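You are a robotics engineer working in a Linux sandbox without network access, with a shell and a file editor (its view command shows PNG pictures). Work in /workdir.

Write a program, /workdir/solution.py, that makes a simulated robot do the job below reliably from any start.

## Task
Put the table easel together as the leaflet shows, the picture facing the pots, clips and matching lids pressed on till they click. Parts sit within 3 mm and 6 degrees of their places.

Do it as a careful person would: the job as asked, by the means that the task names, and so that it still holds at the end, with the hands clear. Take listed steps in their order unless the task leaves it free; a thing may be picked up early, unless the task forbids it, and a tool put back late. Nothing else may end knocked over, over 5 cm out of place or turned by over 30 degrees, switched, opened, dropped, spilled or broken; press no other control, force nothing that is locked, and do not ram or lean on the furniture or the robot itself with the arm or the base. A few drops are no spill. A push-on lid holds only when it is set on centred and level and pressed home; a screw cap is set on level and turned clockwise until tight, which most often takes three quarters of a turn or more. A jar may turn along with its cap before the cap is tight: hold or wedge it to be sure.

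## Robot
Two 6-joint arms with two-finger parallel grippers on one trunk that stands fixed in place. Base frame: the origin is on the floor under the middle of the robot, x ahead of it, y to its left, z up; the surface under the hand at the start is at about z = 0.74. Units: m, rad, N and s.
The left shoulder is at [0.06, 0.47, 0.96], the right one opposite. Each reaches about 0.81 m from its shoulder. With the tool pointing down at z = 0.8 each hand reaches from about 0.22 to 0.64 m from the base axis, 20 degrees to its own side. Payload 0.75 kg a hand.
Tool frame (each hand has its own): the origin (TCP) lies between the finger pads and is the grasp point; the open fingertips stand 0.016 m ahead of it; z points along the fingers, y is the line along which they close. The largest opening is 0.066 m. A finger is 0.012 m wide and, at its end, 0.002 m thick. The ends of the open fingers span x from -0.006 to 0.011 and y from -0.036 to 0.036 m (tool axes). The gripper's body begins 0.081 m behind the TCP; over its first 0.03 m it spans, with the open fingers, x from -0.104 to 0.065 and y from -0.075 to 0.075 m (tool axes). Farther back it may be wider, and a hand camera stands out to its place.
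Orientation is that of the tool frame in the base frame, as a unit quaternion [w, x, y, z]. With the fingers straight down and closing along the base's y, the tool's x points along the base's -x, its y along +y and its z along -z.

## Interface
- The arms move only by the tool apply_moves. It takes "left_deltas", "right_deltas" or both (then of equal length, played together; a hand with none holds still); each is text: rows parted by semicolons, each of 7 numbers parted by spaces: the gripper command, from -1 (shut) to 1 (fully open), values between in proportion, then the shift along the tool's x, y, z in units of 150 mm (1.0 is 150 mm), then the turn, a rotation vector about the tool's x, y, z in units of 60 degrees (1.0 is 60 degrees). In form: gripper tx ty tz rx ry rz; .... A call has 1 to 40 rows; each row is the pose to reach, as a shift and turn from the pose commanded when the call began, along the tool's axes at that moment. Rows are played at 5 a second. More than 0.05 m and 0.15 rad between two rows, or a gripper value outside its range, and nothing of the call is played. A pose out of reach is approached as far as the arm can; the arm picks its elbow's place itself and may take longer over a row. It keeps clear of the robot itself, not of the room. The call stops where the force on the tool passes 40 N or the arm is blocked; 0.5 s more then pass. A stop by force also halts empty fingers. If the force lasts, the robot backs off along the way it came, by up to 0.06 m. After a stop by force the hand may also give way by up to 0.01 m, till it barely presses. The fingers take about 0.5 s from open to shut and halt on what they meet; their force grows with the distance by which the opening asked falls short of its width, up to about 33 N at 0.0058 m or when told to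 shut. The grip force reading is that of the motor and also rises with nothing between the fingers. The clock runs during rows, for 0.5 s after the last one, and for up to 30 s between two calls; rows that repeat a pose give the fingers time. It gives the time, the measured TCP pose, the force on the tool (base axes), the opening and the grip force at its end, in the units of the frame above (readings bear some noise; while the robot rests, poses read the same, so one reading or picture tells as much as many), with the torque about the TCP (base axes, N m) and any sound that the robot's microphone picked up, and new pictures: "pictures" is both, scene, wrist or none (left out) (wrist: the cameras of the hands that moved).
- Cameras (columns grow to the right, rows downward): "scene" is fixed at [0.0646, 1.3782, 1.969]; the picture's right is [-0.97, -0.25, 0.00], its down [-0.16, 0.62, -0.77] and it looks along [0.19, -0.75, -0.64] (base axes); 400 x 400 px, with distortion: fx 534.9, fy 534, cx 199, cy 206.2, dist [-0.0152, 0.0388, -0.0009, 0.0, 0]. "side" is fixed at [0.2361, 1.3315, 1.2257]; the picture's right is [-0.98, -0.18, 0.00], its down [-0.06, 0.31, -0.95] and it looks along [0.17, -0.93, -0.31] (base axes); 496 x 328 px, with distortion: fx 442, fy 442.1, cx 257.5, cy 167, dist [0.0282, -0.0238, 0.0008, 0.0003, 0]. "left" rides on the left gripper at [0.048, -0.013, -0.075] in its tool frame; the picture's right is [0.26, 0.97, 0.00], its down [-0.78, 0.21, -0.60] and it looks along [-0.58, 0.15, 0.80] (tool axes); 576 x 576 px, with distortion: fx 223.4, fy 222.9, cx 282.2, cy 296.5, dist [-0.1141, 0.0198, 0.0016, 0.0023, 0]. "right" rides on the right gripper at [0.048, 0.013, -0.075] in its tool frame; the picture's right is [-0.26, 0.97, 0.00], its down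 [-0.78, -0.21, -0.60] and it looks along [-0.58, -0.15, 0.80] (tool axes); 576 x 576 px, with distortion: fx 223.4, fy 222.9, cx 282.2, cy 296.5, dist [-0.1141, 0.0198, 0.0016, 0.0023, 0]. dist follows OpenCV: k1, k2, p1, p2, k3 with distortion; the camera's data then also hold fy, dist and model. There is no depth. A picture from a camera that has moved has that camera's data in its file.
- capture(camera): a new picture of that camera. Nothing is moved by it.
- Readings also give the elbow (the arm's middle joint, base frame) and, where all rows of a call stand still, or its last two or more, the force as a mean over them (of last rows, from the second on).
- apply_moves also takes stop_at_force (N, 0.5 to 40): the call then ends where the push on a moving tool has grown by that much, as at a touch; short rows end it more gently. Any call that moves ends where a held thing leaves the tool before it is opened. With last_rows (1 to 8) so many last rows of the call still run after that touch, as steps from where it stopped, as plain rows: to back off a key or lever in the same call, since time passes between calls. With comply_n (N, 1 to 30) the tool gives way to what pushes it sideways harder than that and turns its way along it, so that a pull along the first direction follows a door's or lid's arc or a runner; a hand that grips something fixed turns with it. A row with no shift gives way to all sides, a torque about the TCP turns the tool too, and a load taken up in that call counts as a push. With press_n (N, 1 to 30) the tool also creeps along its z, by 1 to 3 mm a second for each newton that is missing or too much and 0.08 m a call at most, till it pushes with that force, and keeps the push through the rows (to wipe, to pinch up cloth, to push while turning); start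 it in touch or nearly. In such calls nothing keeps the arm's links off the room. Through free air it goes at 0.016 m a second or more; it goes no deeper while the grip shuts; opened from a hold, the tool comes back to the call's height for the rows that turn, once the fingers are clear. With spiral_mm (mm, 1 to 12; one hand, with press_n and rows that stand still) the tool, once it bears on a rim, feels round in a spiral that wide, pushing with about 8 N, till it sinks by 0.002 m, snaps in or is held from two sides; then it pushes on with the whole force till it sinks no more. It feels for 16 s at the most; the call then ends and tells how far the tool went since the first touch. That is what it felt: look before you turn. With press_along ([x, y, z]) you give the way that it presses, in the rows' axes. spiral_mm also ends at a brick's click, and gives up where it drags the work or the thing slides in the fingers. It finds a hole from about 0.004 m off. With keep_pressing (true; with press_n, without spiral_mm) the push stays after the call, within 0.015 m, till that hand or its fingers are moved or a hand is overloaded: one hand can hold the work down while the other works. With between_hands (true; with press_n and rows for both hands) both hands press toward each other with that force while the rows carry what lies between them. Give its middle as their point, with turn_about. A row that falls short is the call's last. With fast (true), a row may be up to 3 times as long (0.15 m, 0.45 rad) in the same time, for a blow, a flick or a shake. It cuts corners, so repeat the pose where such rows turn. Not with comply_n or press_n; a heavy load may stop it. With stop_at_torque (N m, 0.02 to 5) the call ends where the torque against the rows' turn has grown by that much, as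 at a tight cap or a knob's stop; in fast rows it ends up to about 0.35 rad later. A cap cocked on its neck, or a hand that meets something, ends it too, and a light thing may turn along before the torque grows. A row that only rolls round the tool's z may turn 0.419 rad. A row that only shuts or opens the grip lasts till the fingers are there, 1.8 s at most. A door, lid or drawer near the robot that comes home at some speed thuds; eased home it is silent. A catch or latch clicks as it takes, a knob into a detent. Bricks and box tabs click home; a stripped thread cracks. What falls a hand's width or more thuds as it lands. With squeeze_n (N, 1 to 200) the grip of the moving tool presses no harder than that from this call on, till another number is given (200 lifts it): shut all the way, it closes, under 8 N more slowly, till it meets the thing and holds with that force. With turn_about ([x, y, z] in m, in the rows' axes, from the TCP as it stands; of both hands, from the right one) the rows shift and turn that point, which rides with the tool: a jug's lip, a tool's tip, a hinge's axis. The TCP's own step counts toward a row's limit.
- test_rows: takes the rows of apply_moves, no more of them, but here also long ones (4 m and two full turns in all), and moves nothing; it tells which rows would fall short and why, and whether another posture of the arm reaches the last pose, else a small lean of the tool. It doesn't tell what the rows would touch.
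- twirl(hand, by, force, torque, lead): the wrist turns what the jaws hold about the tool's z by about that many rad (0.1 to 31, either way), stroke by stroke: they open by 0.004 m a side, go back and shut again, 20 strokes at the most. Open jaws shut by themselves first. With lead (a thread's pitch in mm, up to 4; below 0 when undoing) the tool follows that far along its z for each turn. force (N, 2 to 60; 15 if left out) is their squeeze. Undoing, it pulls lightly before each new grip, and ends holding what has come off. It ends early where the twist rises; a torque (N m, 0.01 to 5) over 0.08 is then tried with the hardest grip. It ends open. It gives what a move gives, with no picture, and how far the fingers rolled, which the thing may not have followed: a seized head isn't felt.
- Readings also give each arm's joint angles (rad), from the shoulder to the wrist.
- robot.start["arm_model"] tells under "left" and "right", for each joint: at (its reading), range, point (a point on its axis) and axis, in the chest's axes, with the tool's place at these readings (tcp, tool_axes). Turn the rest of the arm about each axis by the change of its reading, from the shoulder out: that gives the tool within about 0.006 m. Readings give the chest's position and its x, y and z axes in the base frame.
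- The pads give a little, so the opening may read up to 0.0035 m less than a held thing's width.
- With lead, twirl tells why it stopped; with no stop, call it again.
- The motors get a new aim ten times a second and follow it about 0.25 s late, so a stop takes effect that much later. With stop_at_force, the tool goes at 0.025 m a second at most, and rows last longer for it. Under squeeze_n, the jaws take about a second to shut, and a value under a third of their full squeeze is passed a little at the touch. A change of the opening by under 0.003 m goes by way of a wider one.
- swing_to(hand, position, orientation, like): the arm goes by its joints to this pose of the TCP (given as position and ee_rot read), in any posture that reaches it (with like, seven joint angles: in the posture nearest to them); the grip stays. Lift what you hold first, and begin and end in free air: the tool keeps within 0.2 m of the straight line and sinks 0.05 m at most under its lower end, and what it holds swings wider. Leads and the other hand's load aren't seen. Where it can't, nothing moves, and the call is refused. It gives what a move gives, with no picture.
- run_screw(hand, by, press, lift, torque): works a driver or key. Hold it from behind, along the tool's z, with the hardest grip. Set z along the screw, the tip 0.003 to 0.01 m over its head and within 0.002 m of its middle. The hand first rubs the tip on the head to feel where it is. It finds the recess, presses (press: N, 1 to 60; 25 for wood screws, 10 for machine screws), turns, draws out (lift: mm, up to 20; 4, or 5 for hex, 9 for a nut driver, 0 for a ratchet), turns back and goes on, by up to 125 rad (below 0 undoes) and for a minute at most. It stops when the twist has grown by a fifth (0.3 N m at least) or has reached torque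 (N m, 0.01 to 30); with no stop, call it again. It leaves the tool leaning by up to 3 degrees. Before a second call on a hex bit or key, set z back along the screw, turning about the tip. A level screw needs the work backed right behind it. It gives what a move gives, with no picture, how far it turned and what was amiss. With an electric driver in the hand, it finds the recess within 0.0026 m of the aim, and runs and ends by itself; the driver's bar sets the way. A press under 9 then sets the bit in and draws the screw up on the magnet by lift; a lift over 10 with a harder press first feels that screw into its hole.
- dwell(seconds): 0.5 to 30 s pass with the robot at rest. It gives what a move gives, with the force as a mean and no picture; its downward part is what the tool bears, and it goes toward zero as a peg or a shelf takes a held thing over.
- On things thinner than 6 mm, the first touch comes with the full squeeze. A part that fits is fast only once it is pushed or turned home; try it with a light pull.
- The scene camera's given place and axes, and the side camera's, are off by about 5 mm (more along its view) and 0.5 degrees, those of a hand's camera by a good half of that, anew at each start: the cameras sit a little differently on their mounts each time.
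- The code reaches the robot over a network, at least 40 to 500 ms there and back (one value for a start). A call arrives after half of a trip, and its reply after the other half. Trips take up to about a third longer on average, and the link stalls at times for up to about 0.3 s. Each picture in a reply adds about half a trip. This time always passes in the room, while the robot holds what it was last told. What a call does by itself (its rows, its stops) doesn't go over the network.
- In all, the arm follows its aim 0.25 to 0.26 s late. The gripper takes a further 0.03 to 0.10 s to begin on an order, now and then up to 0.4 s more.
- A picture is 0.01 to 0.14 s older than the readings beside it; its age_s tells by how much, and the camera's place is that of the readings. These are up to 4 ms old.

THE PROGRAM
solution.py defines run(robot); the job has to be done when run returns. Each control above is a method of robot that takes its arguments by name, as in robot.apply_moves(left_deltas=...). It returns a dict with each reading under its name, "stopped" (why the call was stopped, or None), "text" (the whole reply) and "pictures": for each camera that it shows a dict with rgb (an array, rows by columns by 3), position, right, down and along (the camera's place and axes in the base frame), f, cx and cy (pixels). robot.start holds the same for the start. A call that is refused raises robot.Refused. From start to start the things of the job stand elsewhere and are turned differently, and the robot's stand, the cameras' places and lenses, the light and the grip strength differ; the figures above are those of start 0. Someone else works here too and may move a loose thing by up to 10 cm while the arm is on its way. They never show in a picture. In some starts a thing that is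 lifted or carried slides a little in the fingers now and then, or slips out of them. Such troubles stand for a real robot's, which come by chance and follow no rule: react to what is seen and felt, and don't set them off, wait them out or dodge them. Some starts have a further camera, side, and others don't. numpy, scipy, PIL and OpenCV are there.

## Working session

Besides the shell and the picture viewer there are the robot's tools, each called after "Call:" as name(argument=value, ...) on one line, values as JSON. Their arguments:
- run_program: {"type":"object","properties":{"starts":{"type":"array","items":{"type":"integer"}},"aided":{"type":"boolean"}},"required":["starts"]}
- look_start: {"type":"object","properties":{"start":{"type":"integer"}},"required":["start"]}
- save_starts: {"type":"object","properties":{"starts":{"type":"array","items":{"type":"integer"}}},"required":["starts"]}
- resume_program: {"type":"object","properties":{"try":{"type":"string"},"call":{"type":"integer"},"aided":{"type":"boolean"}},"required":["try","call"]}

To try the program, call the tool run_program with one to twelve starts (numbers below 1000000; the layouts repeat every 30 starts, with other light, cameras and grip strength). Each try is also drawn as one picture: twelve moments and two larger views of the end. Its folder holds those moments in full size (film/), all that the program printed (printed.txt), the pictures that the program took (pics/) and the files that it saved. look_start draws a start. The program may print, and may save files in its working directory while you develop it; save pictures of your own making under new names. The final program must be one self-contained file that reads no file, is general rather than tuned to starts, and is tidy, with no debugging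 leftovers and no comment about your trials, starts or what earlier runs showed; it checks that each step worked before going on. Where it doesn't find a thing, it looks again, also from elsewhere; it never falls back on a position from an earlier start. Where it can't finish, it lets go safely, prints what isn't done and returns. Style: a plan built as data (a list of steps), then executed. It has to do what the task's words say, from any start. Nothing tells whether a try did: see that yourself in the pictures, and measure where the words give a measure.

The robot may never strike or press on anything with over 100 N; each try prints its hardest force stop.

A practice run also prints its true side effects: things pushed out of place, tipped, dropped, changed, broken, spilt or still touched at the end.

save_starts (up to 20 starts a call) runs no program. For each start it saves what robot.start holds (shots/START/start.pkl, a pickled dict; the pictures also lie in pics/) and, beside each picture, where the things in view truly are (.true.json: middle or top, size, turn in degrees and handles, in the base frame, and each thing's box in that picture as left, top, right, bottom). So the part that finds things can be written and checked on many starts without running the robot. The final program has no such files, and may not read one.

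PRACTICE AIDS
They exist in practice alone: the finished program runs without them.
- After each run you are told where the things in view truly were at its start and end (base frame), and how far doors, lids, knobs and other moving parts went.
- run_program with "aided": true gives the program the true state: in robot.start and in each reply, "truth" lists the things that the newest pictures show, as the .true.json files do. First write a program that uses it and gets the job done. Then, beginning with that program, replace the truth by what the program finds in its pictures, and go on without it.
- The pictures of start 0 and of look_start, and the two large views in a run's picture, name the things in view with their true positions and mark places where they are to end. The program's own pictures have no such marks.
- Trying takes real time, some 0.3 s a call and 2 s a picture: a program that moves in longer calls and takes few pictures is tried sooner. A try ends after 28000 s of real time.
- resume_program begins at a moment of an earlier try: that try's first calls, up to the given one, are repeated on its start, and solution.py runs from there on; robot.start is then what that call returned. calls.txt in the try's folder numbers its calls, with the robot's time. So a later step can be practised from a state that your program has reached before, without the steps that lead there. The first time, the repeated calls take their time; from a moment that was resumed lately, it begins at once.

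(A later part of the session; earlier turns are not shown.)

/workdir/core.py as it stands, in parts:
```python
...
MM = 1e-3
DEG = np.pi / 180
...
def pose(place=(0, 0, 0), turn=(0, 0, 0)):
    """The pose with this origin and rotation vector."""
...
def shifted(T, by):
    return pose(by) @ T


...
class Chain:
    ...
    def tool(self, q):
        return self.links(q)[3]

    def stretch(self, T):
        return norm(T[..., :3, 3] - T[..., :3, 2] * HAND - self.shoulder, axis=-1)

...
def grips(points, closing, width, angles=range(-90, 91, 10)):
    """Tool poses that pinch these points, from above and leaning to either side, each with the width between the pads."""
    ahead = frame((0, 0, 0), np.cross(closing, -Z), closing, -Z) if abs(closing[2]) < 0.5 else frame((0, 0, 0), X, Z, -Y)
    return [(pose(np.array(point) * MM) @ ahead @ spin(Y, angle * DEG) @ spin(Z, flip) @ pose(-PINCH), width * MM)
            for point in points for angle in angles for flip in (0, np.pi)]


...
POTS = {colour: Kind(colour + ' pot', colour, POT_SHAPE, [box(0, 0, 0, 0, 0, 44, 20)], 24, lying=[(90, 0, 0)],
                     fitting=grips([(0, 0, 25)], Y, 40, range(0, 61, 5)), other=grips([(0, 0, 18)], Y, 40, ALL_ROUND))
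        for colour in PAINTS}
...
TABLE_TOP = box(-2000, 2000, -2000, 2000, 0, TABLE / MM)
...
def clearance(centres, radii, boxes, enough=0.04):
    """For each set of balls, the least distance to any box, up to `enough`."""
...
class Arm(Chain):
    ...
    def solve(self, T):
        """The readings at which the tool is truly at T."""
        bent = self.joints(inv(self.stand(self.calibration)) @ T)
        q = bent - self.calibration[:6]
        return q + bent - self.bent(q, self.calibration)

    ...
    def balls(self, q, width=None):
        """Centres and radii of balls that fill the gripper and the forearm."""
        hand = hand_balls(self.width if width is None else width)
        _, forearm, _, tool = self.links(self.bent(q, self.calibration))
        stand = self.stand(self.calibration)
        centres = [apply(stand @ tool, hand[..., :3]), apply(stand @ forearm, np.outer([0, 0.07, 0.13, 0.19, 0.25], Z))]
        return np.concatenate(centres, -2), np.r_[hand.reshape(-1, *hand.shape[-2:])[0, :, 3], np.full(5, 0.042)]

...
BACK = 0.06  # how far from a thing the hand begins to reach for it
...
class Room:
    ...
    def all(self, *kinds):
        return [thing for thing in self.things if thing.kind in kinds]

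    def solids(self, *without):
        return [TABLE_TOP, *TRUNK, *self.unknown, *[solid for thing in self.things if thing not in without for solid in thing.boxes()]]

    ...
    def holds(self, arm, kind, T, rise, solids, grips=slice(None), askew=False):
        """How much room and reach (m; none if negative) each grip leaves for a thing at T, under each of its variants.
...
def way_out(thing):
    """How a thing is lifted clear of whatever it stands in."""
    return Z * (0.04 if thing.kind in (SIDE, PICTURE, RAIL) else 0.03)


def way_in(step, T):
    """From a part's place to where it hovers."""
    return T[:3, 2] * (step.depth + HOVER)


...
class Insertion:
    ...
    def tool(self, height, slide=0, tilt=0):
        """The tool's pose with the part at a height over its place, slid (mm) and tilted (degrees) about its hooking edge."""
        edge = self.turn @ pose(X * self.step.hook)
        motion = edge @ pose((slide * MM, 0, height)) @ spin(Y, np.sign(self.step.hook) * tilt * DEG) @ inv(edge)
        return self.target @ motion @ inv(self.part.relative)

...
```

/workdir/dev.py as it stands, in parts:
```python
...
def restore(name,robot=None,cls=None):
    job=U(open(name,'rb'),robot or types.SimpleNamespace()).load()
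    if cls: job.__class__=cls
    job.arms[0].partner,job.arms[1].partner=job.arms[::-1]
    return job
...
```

```bash
cd /workdir; export OMP_NUM_THREADS=1 OPENBLAS_NUM_THREADS=1; cat > t12.py <<'E'
from dev import *
np.set_printoptions(precision=2,suppress=True,linewidth=160)
for f in ('0/ck_264','6/ck_349','8/ck_272'):
    j=restore('runs/036_start%s_trouble.pkl'%f,cls=Job); a=j.arms[0]; st=[s for s in j.steps if not s.done][0]; k=st.kind
    T=j.base.T@st.entry; m=j.holds(a,k,T,way_in(st,T),j.solids(a.load),[a.grip])[:,0]
    print(f,a.q)
    for v in np.flatnonzero(m>0): print('   ',v,'%.1f'%(m[v]*1e3),a.solve(shifted(T,way_in(st,T))@k.symmetries[v]@k.grips[a.grip]))
E
python3 t12.py; python3 why.py runs/036_start10/ck_285
```

```text
0/ck_264 [ 0.36  0.95  0.97 -0.3   0.87 -2.66]
    17 1.1 [ 1.22  0.92  1.03 -0.47  0.95 -2.13]
    18 3.4 [ 1.18  0.86  1.14 -0.37  0.81 -2.44]
    19 3.3 [ 1.14  0.83  1.2  -0.22  0.72 -2.83]
    21 3.4 [1.05 0.84 1.17 0.17 0.76 2.6 ]
    22 3.4 [1.02 0.89 1.08 0.29 0.89 2.25]
    23 3.4 [0.99 0.96 0.93 0.35 1.06 1.98]
6/ck_349 [ 0.36  0.87  1.13 -0.2   0.76 -2.59]
    12 1.3 [ 1.    0.95  0.94 -0.34  1.5  -1.03]
    13 3.4 [ 1.01  0.86  1.12 -0.4   1.32 -1.21]
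    14 3.4 [ 1.02  0.77  1.28 -0.44  1.15 -1.39]
    15 3.4 [ 1.01  0.7   1.43 -0.48  0.97 -1.59]
    16 2.7 [ 0.99  0.64  1.54 -0.48  0.8  -1.82]
    17 3.4 [ 0.95  0.59  1.64 -0.43  0.65 -2.12]
    18 3.4 [ 0.91  0.56  1.69 -0.28  0.53 -2.52]
    20 3.4 [0.8  0.56 1.71 0.29 0.5  2.68]
    21 3.4 [0.75 0.58 1.66 0.48 0.6  2.23]
    22 0.9 [0.71 0.62 1.58 0.56 0.75 1.91]
    23 2.8 [0.69 0.68 1.47 0.57 0.91 1.66]
8/ck_272 [ 0.55  1.    0.96 -0.32  0.64 -2.67]
    13 3.2 [ 1.11  0.95  1.02 -0.7   1.2  -1.4 ]
    14 3.2 [ 1.1   0.83  1.25 -0.76  0.95 -1.53]
    15 0.7 [ 1.06  0.75  1.42 -0.8   0.72 -1.7 ]
    17 2.6 [ 0.95  0.65  1.61 -0.55  0.33 -2.41]
    19 3.2 [0.82 0.66 1.59 0.58 0.38 2.25]
    20 3.2 [0.76 0.7  1.51 0.71 0.58 1.88]
    21 3.2 [0.72 0.77 1.37 0.7  0.8  1.66]
    22 3.2 [0.69 0.87 1.18 0.66 1.03 1.51]
    23 3.2 [0.68 1.   0.92 0.6  1.29 1.38]
step red pot
   right take [ 0.69 -0.09  0.74] none
     ...with only the table none
       blocked by []
   left take [ 0.69 -0.09  0.74] none
     ...with only the table none
       blocked by []
   right give 
       ((0, 0, 25), 40, True) 0:1 5:5 10:4 15:4 20:4 25:3 30:3 35:3 40:3 45:3 50:3 55:3 60:3
   left give 
       ((0, 0, 25), 40, True) 0:4 5:5 10:4 15:4 20:4 25:3 30:3 35:3 40:3 45:3 50:3 55:1
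```

```bash
cd /workdir; export OMP_NUM_THREADS=1 OPENBLAS_NUM_THREADS=1; cat > t12.py <<'E'
from dev import *
np.set_printoptions(precision=2,suppress=True,linewidth=200)
j=restore('runs/036_start10/ck_285_trouble.pkl',cls=Job); a=j.arms[0]; k=POTS['red']; t=j.all(k)[0]
print(t.T,a.calibration[:6]/DEG,a.calibration[6:12],a.calibration[12:15]/MM)
tools=(t.T@k.symmetries)[:,None]@k.grips[k.fitting]
lean=np.arccos(-k.grips[:,2,2].clip(-1,1))/DEG
ease,q=a.ease(np.array([tools,tools@pose(-Z*BACK/2),tools@pose(-Z*BACK),shifted(tools,way_out(t))]))
for g in range(16,tools.shape[1]):
    for v in np.argsort(-ease.min(0)[:,g])[:2]:
        c,r=a.balls(q[0,v,g][None],.052)
        print(round(lean[g]),g%2,v,ease[:,v,g]*1e3,q[0,v,g],q[2,v,g],'%.3f'%a.stretch(a.tool(q[0,v,g])),clearance(c,r,[TABLE_TOP])*1e3)
E
python3 t12.py
```

```text
[[ 1.   -0.02 -0.    0.69]
 [ 0.02  1.    0.   -0.09]
 [ 0.   -0.    1.    0.74]
 [ 0.    0.    0.    1.  ]] [-0.05 -0.1   0.06 -0.01 -1.42  2.22] [ 0.    0.   -0.    0.01  0.    0.  ] [-2.6  -2.24  1.64]
40 0 10 [-21.32 -17.99 -15.03 -17.42] [ 0.73  1.43  0.19 -0.68  1.34 -1.84] [ 0.78  1.36  0.19 -0.67  1.42 -1.84] 0.606 [22.05]
40 0 18 [-21.42 -18.09 -14.69 -17.12] [0.38 1.43 0.19 0.68 1.33 1.77] [0.32 1.36 0.19 0.68 1.41 1.77] 0.606 [21.96]
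40 1 10 [-20.79 -17.45 -15.29 -17.7 ] [ 0.72  1.42  0.19 -0.67  1.34  1.29] [ 0.77  1.36  0.19 -0.67  1.42  1.29] 0.606 [21.62]
40 1 18 [-20.88 -17.55 -14.9  -17.41] [ 0.38  1.42  0.19  0.68  1.33 -1.36] [ 0.33  1.36  0.19  0.68  1.41 -1.36] 0.606 [21.54]
45 0 15 [-10.33   6.51  22.43  -3.42] [0.49 1.32 0.48 0.39 0.65 2.55] [0.46 0.99 1.   0.57 0.49 2.34] 0.600 [17.66]
45 0 13 [-10.96   5.85  22.15  -3.98] [ 0.62  1.32  0.46 -0.4   0.66 -2.61] [ 0.64  0.99  0.99 -0.58  0.49 -2.39] 0.600 [17.66]
45 1 14 [-7.03  9.98 15.88 -0.54] [ 0.55  1.29  0.53 -0.01  0.56 -0.03] [ 0.55  0.96  1.04 -0.01  0.38 -0.02] 0.597 [17.59]
45 1 15 [-14.46   3.19  21.58  -7.06] [ 0.49  1.36  0.38  0.37  0.7  -0.56] [ 0.46  1.    0.97  0.54  0.5  -0.78] 0.603 [17.58]
50 0 15 [-3.78 12.22 15.12  2.16] [0.48 1.25 0.66 0.6  0.48 2.34] [0.45 0.97 1.11 0.9  0.37 2.  ] 0.590 [8.58]
50 0 13 [-4.18 11.94 16.25  2.03] [ 0.62  1.26  0.65 -0.61  0.49 -2.4 ] [ 0.65  0.97  1.1  -0.9   0.38 -2.06] 0.590 [8.55]
50 1 14 [-0.66  4.17 -2.12  2.83] [ 0.55  1.22  0.71 -0.01  0.36 -0.02] [ 0.55  0.94  1.15 -0.03  0.2  -0.  ] 0.586 [17.62]
50 1 15 [-5.2  11.59 16.27  1.52] [ 0.48  1.27  0.61  0.57  0.5  -0.76] [ 0.45  0.97  1.09  0.86  0.38 -1.09] 0.593 [17.62]
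55 0 15 [-1.07 11.06 10.57  5.92] [0.47 1.23 0.77 0.93 0.37 2.01] [0.44 0.96 1.2  1.4  0.33 1.5 ] 0.581 [-5.24]
55 0 13 [-1.4  12.27 11.73  5.6 ] [ 0.63  1.23  0.76 -0.93  0.38 -2.08] [ 0.66  0.96  1.19 -1.38  0.34 -1.58] 0.582 [-5.28]
55 1 15 [-1.64 11.67 10.75  4.44] [ 0.48  1.23  0.74  0.87  0.38 -1.07] [ 0.45  0.96  1.18  1.34  0.33 -1.58] 0.584 [17.7]
55 1 13 [-1.99 12.89 11.94  3.79] [ 0.63  1.23  0.73 -0.88  0.39  1.01] [ 0.66  0.96  1.17 -1.33  0.34  1.5 ] 0.584 [17.71]
60 0 15 [-0.35 11.33 14.28  6.91] [0.47 1.22 0.84 1.38 0.32 1.56] [0.43 0.97 1.26 1.88 0.36 1.01] 0.574 [-19.03]
60 0 13 [-0.65 12.39 15.2   6.61] [ 0.64  1.22  0.83 -1.37  0.33 -1.64] [ 0.67  0.97  1.25 -1.85  0.37 -1.11] 0.575 [-19.06]
60 1 15 [-0.39 11.01 13.66  6.77] [ 0.47  1.22  0.82  1.33  0.33 -1.52] [ 0.44  0.97  1.25  1.84  0.36 -2.08] 0.576 [16.7]
60 1 13 [-0.71 12.12 14.61  6.47] [ 0.63  1.22  0.82 -1.31  0.34  1.44] [ 0.67  0.97  1.24 -1.81  0.37  1.99] 0.577 [16.67]
```

```bash
cd /workdir; ls; wc -l src/*.py
```

```text
__pycache__
an1.py
an2.py
base.py
build.py
cal005.py
cal012.pkl
campose005.pkl
colours.pkl
core.py
dev.py
devrun.py
ed.py
feas.py
feas2.py
fitarm.py
fitbase.py
fitdim.py
layouts.py
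meas.py
mk.sh
mkscenes.py
mont.py
o1.txt
o2.txt
off.py
paper.py
pics
runs
scenes
shots
solution.py
src
start0
stuck
t1.py
t10.py
t11.py
t12.py
t2.py
t3.py
t4.py
t5.py
t6.py
t7.py
t8.py
t9.py
v
why.py
z.py
   108 src/a_pose.py
    69 src/b_kin.py
   109 src/c_shape.py
   202 src/d_parts.py
   122 src/e_view.py
   122 src/f_match.py
   146 src/f_seek.py
   179 src/g_arm.py
   186 src/h_room.py
   178 src/i_scene.py
   203 src/j_plan.py
   166 src/k_hand.py
   115 src/k_insert.py
   118 src/k_relay.py
   244 src/l_job.py
  2267 total
```

```bash
cd /workdir; cat src/a_pose.py src/b_kin.py src/c_shape.py src/d_parts.py
```

```text
"""Puts the table easel together.

The hand cameras find every part by fitting its known shape to colours and edges. The arms are calibrated
against the easel's base, the base is turned to where both arms reach it, and each part is then picked up,
lined up over its place under both hand cameras, pressed home and checked.
"""
import copy
import itertools
from dataclasses import dataclass

import cv2
import numpy as np
from scipy.ndimage import gaussian_filter1d
from scipy.optimize import least_squares
from scipy.sparse import csr_matrix
from scipy.sparse.csgraph import dijkstra
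from scipy.spatial import cKDTree
from scipy.spatial.distance import cdist
from scipy.spatial.transform import Rotation

MM = 1e-3
DEG = np.pi / 180
TABLE = 0.74
X, Y, Z = np.eye(3)
norm = np.linalg.norm
RANDOM = np.random.default_rng(0)


class Trouble(Exception):
    """A step did not go as planned."""


# ---------------------------------------------------------------- poses (4 x 4 matrices, single or stacked)

def pose(place=(0, 0, 0), turn=(0, 0, 0)):
    """The pose with this origin and rotation vector."""
    place, turn = np.broadcast_arrays(np.asarray(place, float), np.asarray(turn, float))
    T = np.zeros(place.shape[:-1] + (4, 4))
    T[..., :3, :3] = Rotation.from_rotvec(turn.reshape(-1, 3).copy()).as_matrix().reshape(place.shape + (3,))
    T[..., :3, 3] = place
    T[..., 3, 3] = 1
    return T


def spin(axis, angle):
    return pose(turn=np.multiply.outer(angle, axis))


def frame(place, x, y, z):
    T = np.eye(4)
    u, _, v = np.linalg.svd(np.column_stack([x, y, z]))
    T[:3, :3], T[:3, 3] = u @ v, place
    return T


def inv(T):
    return np.linalg.inv(T)


def apply(T, points):
    return points @ np.swapaxes(T[..., :3, :3], -1, -2) + T[..., None, :3, 3]


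def nudge(T, twist):
    """T shifted, and turned about its own origin, along the outer axes."""
    out = pose(turn=twist[..., 3:]) @ T
    out[..., :3, 3] = T[..., :3, 3] + twist[..., :3]
    return out


def shifted(T, by):
    return pose(by) @ T


def twist_to(A, B):
    """The twist that nudges A to B."""
    turn = Rotation.from_matrix(B[..., :3, :3] @ np.swapaxes(A[..., :3, :3], -1, -2)).as_rotvec()
    return np.concatenate([B[..., :3, 3] - A[..., :3, 3], turn], -1)


def apart(A, B):
    """Distance and angle between two poses."""
    twist = twist_to(A, B)
    return norm(twist[..., :3], axis=-1), norm(twist[..., 3:], axis=-1)


def yaw_of(T):
    return np.arctan2(T[..., 1, 0], T[..., 0, 0])


def level(T):
    """The like pose, flat on the table."""
    return pose(np.r_[T[:2, 3], TABLE], Z * yaw_of(T))


def unit(v):
    return v / (norm(v, axis=-1, keepdims=True) + 1e-12)


def dot(a, b):
    return (a * b).sum(-1)


def spread(shift, turn):
    """Standard deviations of a pose, from mm and degrees (one number or three each)."""
    return np.r_[np.broadcast_to(shift, 3) * MM, np.broadcast_to(turn, 3) * DEG]


# ---------------------------------------------------------------- the arms' kinematics

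UPPER_ARM, FOREARM, HAND = np.hypot(0.3, 0.05955), 0.3, 0.1998
ELBOW_BEND = np.arctan2(0.05955, 0.3)
LOWEST = np.array([-2.9, -1.6, 0.2, -2.3, 0.22, -2.9])
HIGHEST = np.array([2.9, 1.215, 2.9, 2.3, 2.08, 2.9])
REACH, UTMOST_REACH = 0.585, 0.598  # from shoulder to wrist


def turned(axis, angle):
    """Like spin about a base axis, but quicker for many angles."""
    T = np.zeros(np.shape(angle) + (4, 4)) + np.eye(4)
    i, j = (axis + 1) % 3, (axis + 2) % 3
    T[..., i, i] = T[..., j, j] = np.cos(angle)
    T[..., j, i] = np.sin(angle)
    T[..., i, j] = -np.sin(angle)
    return T


class Chain:
    """An ideal arm. Joint angles are the six that move; they may be stacked."""

    def __init__(self, side):
        self.side = side
        self.shoulder = np.array([0.06, 0.47 * side, 0.96])

    def links(self, q):
        """Poses of the turret, the forearm (at the elbow), the wrist and the tool."""
        q = np.moveaxis(q, -1, 0)
        turret = shifted(turned(2, -self.side * q[0]), self.shoulder)
        forearm = turret @ turned(1, q[1] + ELBOW_BEND) @ shifted(turned(1, q[2] - ELBOW_BEND), Z * UPPER_ARM)
        wrist = forearm @ shifted(turned(2, -self.side * q[3]), Z * FOREARM)
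        return turret, forearm, wrist, wrist @ turned(1, q[4]) @ shifted(turned(2, -self.side * q[5]), Z * HAND)

    def tool(self, q):
        return self.links(q)[3]

    def stretch(self, T):
        return norm(T[..., :3, 3] - T[..., :3, 2] * HAND - self.shoulder, axis=-1)

    def joints(self, T):
        x, y, z = np.moveaxis(T[..., :3, 3] - T[..., :3, 2] * HAND - self.shoulder, -1, 0)
        span = self.stretch(T)
        corner = lambda near, far: np.arccos(np.clip((near ** 2 + span ** 2 - far ** 2) / (2 * near * span), -1, 1))
        heading, slope = np.arctan2(y, x), np.arctan2(np.hypot(x, y), z)
        lift, fore = slope - corner(UPPER_ARM, FOREARM) - ELBOW_BEND, slope + corner(FOREARM, UPPER_ARM)
        M = turned(1, -fore) @ turned(2, -heading) @ T
        return np.stack([-self.side * heading, lift, fore - lift, -self.side * np.arctan2(M[..., 1, 2], M[..., 0, 2]),
                         np.arccos(np.clip(M[..., 2, 2], -1, 1)), -self.side * np.arctan2(M[..., 2, 1], -M[..., 2, 0])], -1)

    def levers(self, q):
        """The lever with which the arm's weight loads each joint."""
        turret, forearm, wrist, tool = self.links(q)
        elbow, joint, hand = forearm[..., :3, 3], wrist[..., :3, 3], wrist[..., :3, 3] + 0.09 * tool[..., :3, 2]
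        ahead, moment = turret[..., :3, 0], np.cross(Z, hand - joint)
        out = np.zeros(np.shape(q))
        out[..., 1] = dot(0.4 * elbow + 0.3 * joint + 0.3 * hand - self.shoulder, ahead)
        out[..., 2] = dot((joint + hand) / 2 - elbow, ahead)
        out[..., 3] = -self.side * dot(moment, wrist[..., :3, 2])
        out[..., 4] = dot(moment, wrist[..., :3, 1])
        return out

    def rest_offset(self, q, direction):
        """Where soft joints with friction come to rest, relative to their command, after moving in a direction."""
        levers = self.levers(q)
        middle = [0, 0.006, 0.007, 0, 0.0005, -0.0007] + levers * [0, 0.05, 0, 0.09, 0.03, 0]
        return middle - direction * ([0.003, 0.010, 0.009, 0.004, 0.0055, 0.0042] + levers * [0, 0.03, 0, 0, 0, 0])


# ---------------------------------------------------------------- shapes

class Shape:
    """A rigid shape, as points along its edges (to match with pictures) and triangles (to tell what hides what).

    It is drawn in mm and kept in m."""
    SPACING = 2.5

    def __init__(self):
        self.edges, self.facets = [], []

    def edge(self, a, b, normal, other, convex=True):
        count = max(1, int(norm(b - a) / self.SPACING))
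        for t in (np.arange(count) + 0.5) / count:
            self.edges.append(np.r_[(a + t * (b - a)) * MM, unit(b - a), normal, other, convex, norm(b - a) / count * MM])

    def face(self, loop, normal, weight=1):
        """A fan of signed triangles, so that concave faces and holes need no cutting up."""
        fan = [(loop[0], b, c) for b, c in zip(loop[1:], loop[2:])]
        areas = np.array([np.cross(b - a, c - a) @ normal for a, b, c in fan])
        for (a, b, c), area in zip(fan, areas):
            if abs(area) > 1e-9:
                self.facets.append(np.r_[a * MM, b * MM, c * MM, normal, weight * np.sign(area * areas.sum())])

    def prism(self, outline, axis, low, high, pocket=False, top=None):
        """An outline drawn out along an axis, where it may taper to `top`; a pocket is cut into the face at `high`."""
        up = np.eye(3)[axis]
        lower = np.insert(np.array(outline, float), axis, low, axis=1)
        upper = np.insert(np.array(outline if top is None else top, float), axis, high, axis=1)
        after = np.roll(lower, -1, 0)
        walls = unit(np.cross(after - lower, upper - lower)) * np.sign(np.cross(lower, after).sum(0) @ up) * (-1 if pocket else 1)
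        self.face(upper, up, -1 if pocket else 1)
        self.face(lower, up if pocket else -up)
        for i in range(len(lower)):
            self.face(np.array([lower[i - 1], lower[i], upper[i], upper[i - 1]]), walls[i - 1])
            self.edge(upper[i - 1], upper[i], up, walls[i - 1])
            if not pocket:
                self.edge(lower[i - 1], lower[i], -up, walls[i - 1])
                self.edge(lower[i], upper[i], walls[i - 1], walls[i], (after[i] - lower[i]) @ walls[i - 1] < 0)
        return self

    def lathe(self, profile, count=32):
        """A closed profile of (radius, height), going up on the outside, turned about z."""
        profile = np.array(profile, float)
        ring = lambda r, z, shift=0: np.insert(circle(0, 0, r, count, shift), 2, z, axis=1)
        steps = unit(np.roll(profile, -1, 0) - profile)
        normals = [ring(dz, -dr, 0.5) for dr, dz in steps]
        for k, (radius, height) in enumerate(profile):
            here, there = ring(radius, height), ring(*profile[(k + 1) % len(profile)])
            convex = steps[k - 1, 0] * steps[k, 1] > steps[k - 1, 1] * steps[k, 0]
            for i in range(count):
                if radius > 0 or norm(there[i, :2]) > 0:
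                    self.face(np.array([here[i - 1], here[i], there[i], there[i - 1]]), normals[k][i - 1])
                if radius > 0:
                    self.edge(here[i - 1], here[i], normals[k - 1][i - 1], normals[k][i - 1], convex)
                if steps[k, 1] > 0.9 and radius > 0:
                    self.edge(here[i], there[i], normals[k][i - 1], normals[k][i])
        return self

    def paint(self, outline, axis, level, facing):
        """A border between two colours on a face."""
        loop = np.insert(np.array(outline, float), axis, level, axis=1)
        for i in range(len(loop)):
            self.edge(loop[i - 1], loop[i], facing * np.eye(3)[axis], facing * np.eye(3)[axis], False)
        return self

    def done(self):
        edges, facets = np.array(self.edges), np.array(self.facets)
        self.points, self.tangents, self.normals, self.others = np.split(edges[:, :12], 4, 1)
        self.convex, self.lengths = edges[:, 12] > 0, edges[:, 13]
        bend = dot(self.normals, self.others)
        self.sharp = (bend < 0.6) | (bend > 0.99999)
        self.ranks = np.arange(len(edges)) * 0.618034 % 1
        self.corners, self.facing, self.weights = facets[:, :9].reshape(-1, 3, 3), facets[:, 9:12], facets[:, 12]
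        self.low, self.high = self.corners.min((0, 1)), self.corners.max((0, 1))
        self.middle, self.radius = (self.low + self.high) / 2, norm(self.high - self.low) / 2
        return self

    def hides(self, eye, points):
        """Which points the shape hides from the eye (all in its own frame)."""
        rays = points - eye
        hidden = np.zeros(len(points), bool)
        near = norm(np.cross(unit(rays), self.middle - eye), axis=1) < self.radius
        if near.any():
            depth = dot(self.corners[:, 0] - eye, self.facing)
            front = depth < 0
            a, b, c = np.moveaxis(self.corners[front] - eye, 1, 0)
            rays = rays[near]
            sides = [rays @ np.cross(u, v).T > 0 for u, v in ((a, b), (b, c), (c, a))]
            before = (rays - unit(rays) * 0.7 * MM) @ self.facing[front].T < depth[front]
            hidden[near] = ((sides[0] == sides[1]) & (sides[1] == sides[2]) & before) @ self.weights[front] > 0.5
        return hidden


def circle(x, y, radius, count=24, shift=0):
    angles = (np.arange(count) + shift) * 2 * np.pi / count
    return np.c_[x + radius * np.cos(angles), y + radius * np.sin(angles)]


def rectangle(x0, x1, y0, y1):
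    return [(x0, y0), (x1, y0), (x1, y1), (x0, y1)]


def notch(start, end, rim, floor, chamfer):
    """The corners of a notch whose mouth is chamfered, in the order from start to end."""
    wide, deep = chamfer * np.sign(end - start), rim + chamfer * np.sign(floor - rim)
    return [(start - wide, rim), (start, deep), (start, floor), (end, floor), (end, deep), (end + wide, rim)]


# ---------------------------------------------------------------- the parts (drawn in mm)

def box(x0, x1, y0, y1, z0, z1, radius=0, tip=0):
    """A box, grown sideways by a radius and tipped about x: its pose, its half sizes and the radius."""
    low, high = np.array([x0, y0, z0]) * MM, np.array([x1, y1, z1]) * MM
    return pose((low + high) / 2, X * tip * DEG), (high - low) / 2, radius * MM


def grips(points, closing, width, angles=range(-90, 91, 10)):
    """Tool poses that pinch these points, from above and leaning to either side, each with the width between the pads."""
    ahead = frame((0, 0, 0), np.cross(closing, -Z), closing, -Z) if abs(closing[2]) < 0.5 else frame((0, 0, 0), X, Z, -Y)
    return [(pose(np.array(point) * MM) @ ahead @ spin(Y, angle * DEG) @ spin(Z, flip) @ pose(-PINCH), width * MM)
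            for point in points for angle in angles for flip in (0, np.pi)]


class Kind:
    """What is known of a sort of thing: its shape, its colour, boxes that enclose it, and how it can lie and be held."""

    def __init__(self, name, colour, shape, boxes, turns=1, lying=(), fitting=(), other=(), tilts=()):
        self.name, self.colour, self.shape, self.boxes = name, colour, shape.done(), boxes
        self.symmetries = spin(Z, np.arange(turns) * 2 * np.pi / turns)
        self.round = turns > 2
        # A thin thing can also be pinched askew: it tilts by an angle about some height, if the fingers gape so much more.
        tilted = [(turn @ pose(Z * z * MM, X * sign * angle * DEG) @ pose(-Z * z * MM), gape * MM)
                  for angle, z, gape in tilts for sign in (-1, 1) for turn in self.symmetries]
        self.variants = np.array([*self.symmetries, *[T for T, _ in tilted]])
        self.gapes = 2 * PLAY + np.array([0] * turns + [gape for _, gape in tilted])
        stances = [np.eye(4)] + [pose(turn=np.array(turn) * DEG) for turn in lying]
        self.stances = [shifted(T, Z * (TABLE - apply(T, shape.points)[:, 2].min())) for T in stances]
        self.grips = np.array([T for T, _ in [*fitting, *other]])
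        self.widths = np.array([width for _, width in [*fitting, *other]])
        self.fitting = np.arange(len(self.grips)) < len(fitting)
        self.skin = shape.points[shape.ranks < shape.lengths / (12 * MM)]


def finger_section(sign, width, x0, x1, y0, y1):
    return rectangle(x0, x1, sign * (width / MM / 2 + y0), sign * (width / MM / 2 + y1))


def finger(sign, width):
    """The corners of a finger's blade and of its root, in the tool's frame."""
    layer = lambda z, *bounds: np.insert(finger_section(sign, width, *bounds), 2, z, axis=1) * MM
    return (np.vstack([layer(16, *BLADE_TIP), layer(-40, *BLADE_ROOT)]), np.vstack([layer(z, -28, 25, 6.5, 27.5) for z in (-39, -70)]))


def fingertips_shape():
    shape = Shape()
    for sign in (-1, 1):
        shape.prism(finger_section(sign, OPEN, *BLADE_ROOT), 2, -40, 16, top=finger_section(sign, OPEN, *BLADE_TIP))
    shape.edges = [edge for edge in shape.edges if edge[2] > -26 * MM]
    return shape


OPEN = 0.066
PLAY = 0.006  # the least gap between an open finger and the thing
BLADE_TIP, BLADE_ROOT = (-2, 7.7, 0, 1.65), (-22.8, 18.8, 5.7, 26.5)
FINGERTIPS = Kind('fingertips', None, fingertips_shape(), [])
FINGERTIPS.shape.sharp[:] = False
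PINCH = np.array([2.8, 0, 11]) * MM
WELLS, PAINTS = (-75, 0, 75), ('yellow', 'red', 'brown')
SLOPE = 15 * DEG
ALL_ROUND = range(-180, 180, 15)


def base_shape():
    shape = Shape().prism(rectangle(-130, 130, -102.5, 102.5), 2, 0, 20)
    for x in (-90, 90):
        shape.prism(rectangle(x - 5, x + 5, 12, 72.6), 2, 6, 20, pocket=True)
    for x in WELLS:
        shape.prism(circle(x, -67.5, 21), 2, 6, 20, pocket=True).paint(circle(x, -67.5, 29), 2, 20, 1)
    return shape


def side_shape():
    tab = [(-16.5, 13), (-16.5, 3), (-13.5, 0), (40.4, 0), (43.4, 3), (43.4, 13)]
    top = [(63.5, 13), (50.3, 153), *notch(35.5, 25.4, 153, 140.8, 2), (4.3, 153)]
    foot = [(-26.6, 36.8), *notch(-37.5, -47.6, 36.8, 24.7, 2), (-63.5, 36.8), (-63.5, 13)]
    return Shape().prism(tab + top + foot, 0, -4.5, 4.5)


def rail_shape():
    bottom = [(-110, 0), *notch(-95.1, -84.9, 0, 10, 2), *notch(84.9, 95.1, 0, 10, 2), (110, 0)]
    return Shape().prism(bottom + [(110, 34), (-110, 34)], 1, -4.5, 4.5)


def picture_shape():
    top = [(105, 148), *notch(76, 44.3, 148, 143, 1.8), *notch(-44.3, -76, 148, 143, 1.8), (-105, 148)]
    shape = Shape().prism([(-105, 0), (105, 0)] + top, 1, -3, 3)
    for outline in rectangle(-97.5, 97.5, 9.5, 138.1), circle(-35, 84, 11.5), circle(39, 71.1, 9.1):
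        shape.paint(outline, 1, -3, -1)
    return shape


def rest_shape():
    bar = [(-75, 10), (75, 10), (75, 26), *[p for y in (52, 0, -52) for p in notch(y + 5, y - 5, 26, 14, 0.1)], (-75, 26)]
    return Shape().prism(rectangle(-75, 75, -75, 75), 2, 0, 10).prism(bar, 0, -70, -50).prism(bar, 0, 50, 70)


BASE = Kind('base', 'bright', base_shape(), [box(-130, 130, -102.5, 102.5, 0, 20)],
            fitting=grips([(-37.5, -67.5, 16), (37.5, -67.5, 16)], X, 33, range(-40, 41, 10)),
            other=grips([(-116, 42, 16), (116, 42, 16)], X, 35, range(-40, 41, 10)))
SIDE = Kind('side', 'green', side_shape(),
            [box(-4.5, 4.5, -63.5, 63.5, 13, 37), box(-4.5, 4.5, -16.5, 43.4, 0, 13), box(-4.5, 4.5, 4, 57, 37, 153),
             box(-4.5, 4.5, -11, 21, 31, 151, tip=-15), box(-4.5, 4.5, 40, 58, 14, 152, tip=5.4)],
            lying=[(0, 90, 0), (0, -90, 0)],
            fitting=grips([(0, 13.5, z) for z in (50, 75, 100, 120)], X, 9),
            other=grips([(0, 45, 60), (0, 35, 115), (0, -5, 35)], X, 9, ALL_ROUND)
            + grips([(0, 25, 130)], Y, 53, ALL_ROUND) + grips([(0, -30, 25)], Z, 24, ALL_ROUND))
RAIL = Kind('rail', 'orange', rail_shape(), [box(-110, 110, -4.5, 4.5, 0, 34)], 2, lying=[(90, 0, 0)],
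            fitting=grips([(x, 0, 20) for x in (0, 20, 40, 60)], Y, 9) + grips([(x, 2.5, 17) for x in (0, 30)], Z, 34, ALL_ROUND),
            other=grips([(80, 0, 24), (100, 0, 24)], Y, 9) + grips([(65, 2.5, 17)], Z, 34, ALL_ROUND),
            tilts=[(18, 20, 8), (30, 22, 12), (45, 25, 16)])
PICTURE = Kind('picture', 'pale', picture_shape(), [box(-105, 105, -3, 3, 0, 148)], lying=[(-90, 0, 0), (90, 0, 0)],
               fitting=grips([(x, 0, 132) for x in (-88, -30, 0, 30, 88)], Y, 6),
               other=grips([(-85, 0, 100), (85, 0, 100)], Y, 6, range(-120, 121, 15)), tilts=[(9, 6, 44), (19, 70, 48), (28, 95, 48)])
CLIP = Kind('clip', 'grey', Shape().prism([(-9, 0), *notch(-3.4, 3.4, 0, 16, 2.3), (9, 0), (9, 30), (-9, 30)], 0, -15, 15),
            [box(-15, 15, -9, 9, 0, 30)], 2, lying=[(90, 0, 0), (0, 90, 0), (180, 0, 0)],
            fitting=grips([(0, 0, 20)], Y, 18),
            other=grips([(0, 0, 15)], Y, 18, ALL_ROUND) + grips([(0, 0, 20)], X, 30, ALL_ROUND) + grips([(0, 0, 15)], Z, 30, ALL_ROUND))
POT_SHAPE = Shape().lathe([(0, 0), (18, 0), (20, 2), (20, 35.3), (17.7, 35.3), (17.7, 44), (15, 44), (15, 37), (0, 37)])
LID_SHAPE = Shape().lathe([(18.5, 0), (22, 0), (22, 12.6), (7.2, 12.6), (7.2, 9), (18.5, 9)])
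POTS = {colour: Kind(colour + ' pot', colour, POT_SHAPE, [box(0, 0, 0, 0, 0, 44, 20)], 24, lying=[(90, 0, 0)],
                     fitting=grips([(0, 0, 25)], Y, 40, range(0, 61, 5)), other=grips([(0, 0, 18)], Y, 40, ALL_ROUND))
        for colour in PAINTS}
LIDS = {colour: Kind(colour + ' lid', colour, LID_SHAPE, [box(0, 0, 0, 0, 0, 12.6, 22)], 24,
                     fitting=grips([(0, 0, 8.5)], Y, 44, range(0, 61, 5)), other=grips([(0, 0, 6.3)], Y, 44, ALL_ROUND))
        for colour in PAINTS}
BLOCK = Kind('slotted block', 'brown', Shape().prism(rectangle(-70, 70, -57.5, 57.5), 2, 0, 30), [box(-70, 70, -57.5, 57.5, 0, 30)], 2)
REST = Kind('slotted rest', 'brown', rest_shape(), [box(-75, 75, -75, 75, 0, 14), box(-70, -50, -75, 75, 0, 26), box(50, 70, -75, 75, 0, 26)], 2)
LEAFLET = Kind('leaflet', 'pale', Shape().prism([(-96.5, 0), (-95.5, 0), (45, 265), (44, 265)], 0, -210, 210),
               [box(-210, 210, -29, -22, -18, 283, tip=-28), box(-210, 210, -90, 97, 0, 12), box(-210, 210, 0, 97, 0, 170)])


class Thing:
    """A thing on the table. Its pose is kept relative to what carries it: a hand, the base, or nothing."""

    def __init__(self, kind, T):
        self.kind, self.carrier, self.relative = kind, None, T

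    @property
    def T(self):
        return self.relative if self.carrier is None else self.carrier.T @ self.relative

    @T.setter
    def T(self, T):
        self.relative = T if self.carrier is None else inv(self.carrier.T) @ T

    @property
    def middle(self):
        return apply(self.T, self.kind.shape.middle)[0]

    def ride(self, carrier):
        T, self.carrier = self.T, carrier
        self.T = T

    def boxes(self, T=None):
        T = self.T if T is None else T
        return [(T @ place, half, radius) for place, half, radius in self.kind.boxes]


# ---------------------------------------------------------------- distances

TABLE_TOP = box(-2000, 2000, -2000, 2000, 0, TABLE / MM)
TRUNK = [box(-200, 178, -600, 600, 780, 842), box(60, 60, 470, 470, 830, 1000, 85), box(60, 60, -470, -470, 830, 1000, 85)]


def distances(points, solid):
    """Signed distances of points from a box."""
    T, half, radius = solid
    over = abs((points - T[:3, 3]) @ T[:3, :3]) - half
    x, y, z = over[..., 0], over[..., 1], over[..., 2]
    flat = np.hypot(np.maximum(x, 0), np.maximum(y, 0)) + np.minimum(np.maximum(x, y), 0) - radius
    return np.hypot(np.maximum(flat, 0), np.maximum(z, 0)) + np.minimum(np.maximum(flat, z), 0)


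def clearance(centres, radii, boxes, enough=0.04):
    """For each set of balls, the least distance to any box, up to `enough`."""
    least = np.full(len(centres), enough)
    if len(centres):
        low, high = centres.min(1) - np.max(radii) - enough, centres.max(1) + np.max(radii) + enough
        for solid in boxes:
            middle, extent = solid[0][:3, 3], abs(solid[0][:3, :3]) @ solid[1] + solid[2]
            near = ((low < middle + extent) & (high > middle - extent)).all(1) & (least > -0.02)
            if near.any():
                least[near] = np.minimum(least[near], (distances(centres[near], solid) - radii).min(1))
    return least


def hand_balls(width):
    """Balls (centre and radius) that fill the gripper, in the tool's frame, for one opening or several."""
    depth = np.array([0, 0.07, 0.15, 0.25, 0.37, 0.5, 0.65, 0.82, 1])[:, None]
    tips, roots = rectangle(-2, 7.7, 0, 1.7) + [(2.8, 0)], rectangle(-23, 21, 5.7, 26.5) + [(0, 5.7)]
    blade = np.vstack([np.r_[tip, 16, 0] + depth * np.r_[np.subtract(root, tip), -56, 0] for tip, root in zip(tips, roots)])
    jaw = np.vstack([blade, [(x, 17, z, 12) for x in (-19, -2, 15) for z in (-48, -66)]]) * MM
    jaw = jaw + np.multiply.outer(width, [[0, 0.5, 0, 0]])
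    body = [(x, y, -92, 14) for x in (-8, 8) for y in range(-60, 61, 20)] + [(x, y, -104, 15) for x in (-22, 20) for y in (-18, 18)]
    body += [(x, y, z, 0) for x in (-21, -7, 7, 21) for y in (-75, 75) for z in (-78, -102)] + [(50, y, -93, 19) for y in (-14, 14)]
    body += [(x, y, z, 25) for x, z in ((-92, -116), (-70, -110)) for y in (-8, 8)]
    body += [(-46, 0, -120, 18), (0, 0, -130, 42), (0, 0, -170, 36), (0, 0, -205, 40)]
    return np.concatenate([jaw, jaw * [1, -1, 1, 1], np.broadcast_to(np.array(body) * MM, jaw.shape[:-2] + (len(body), 4))], -2)
```

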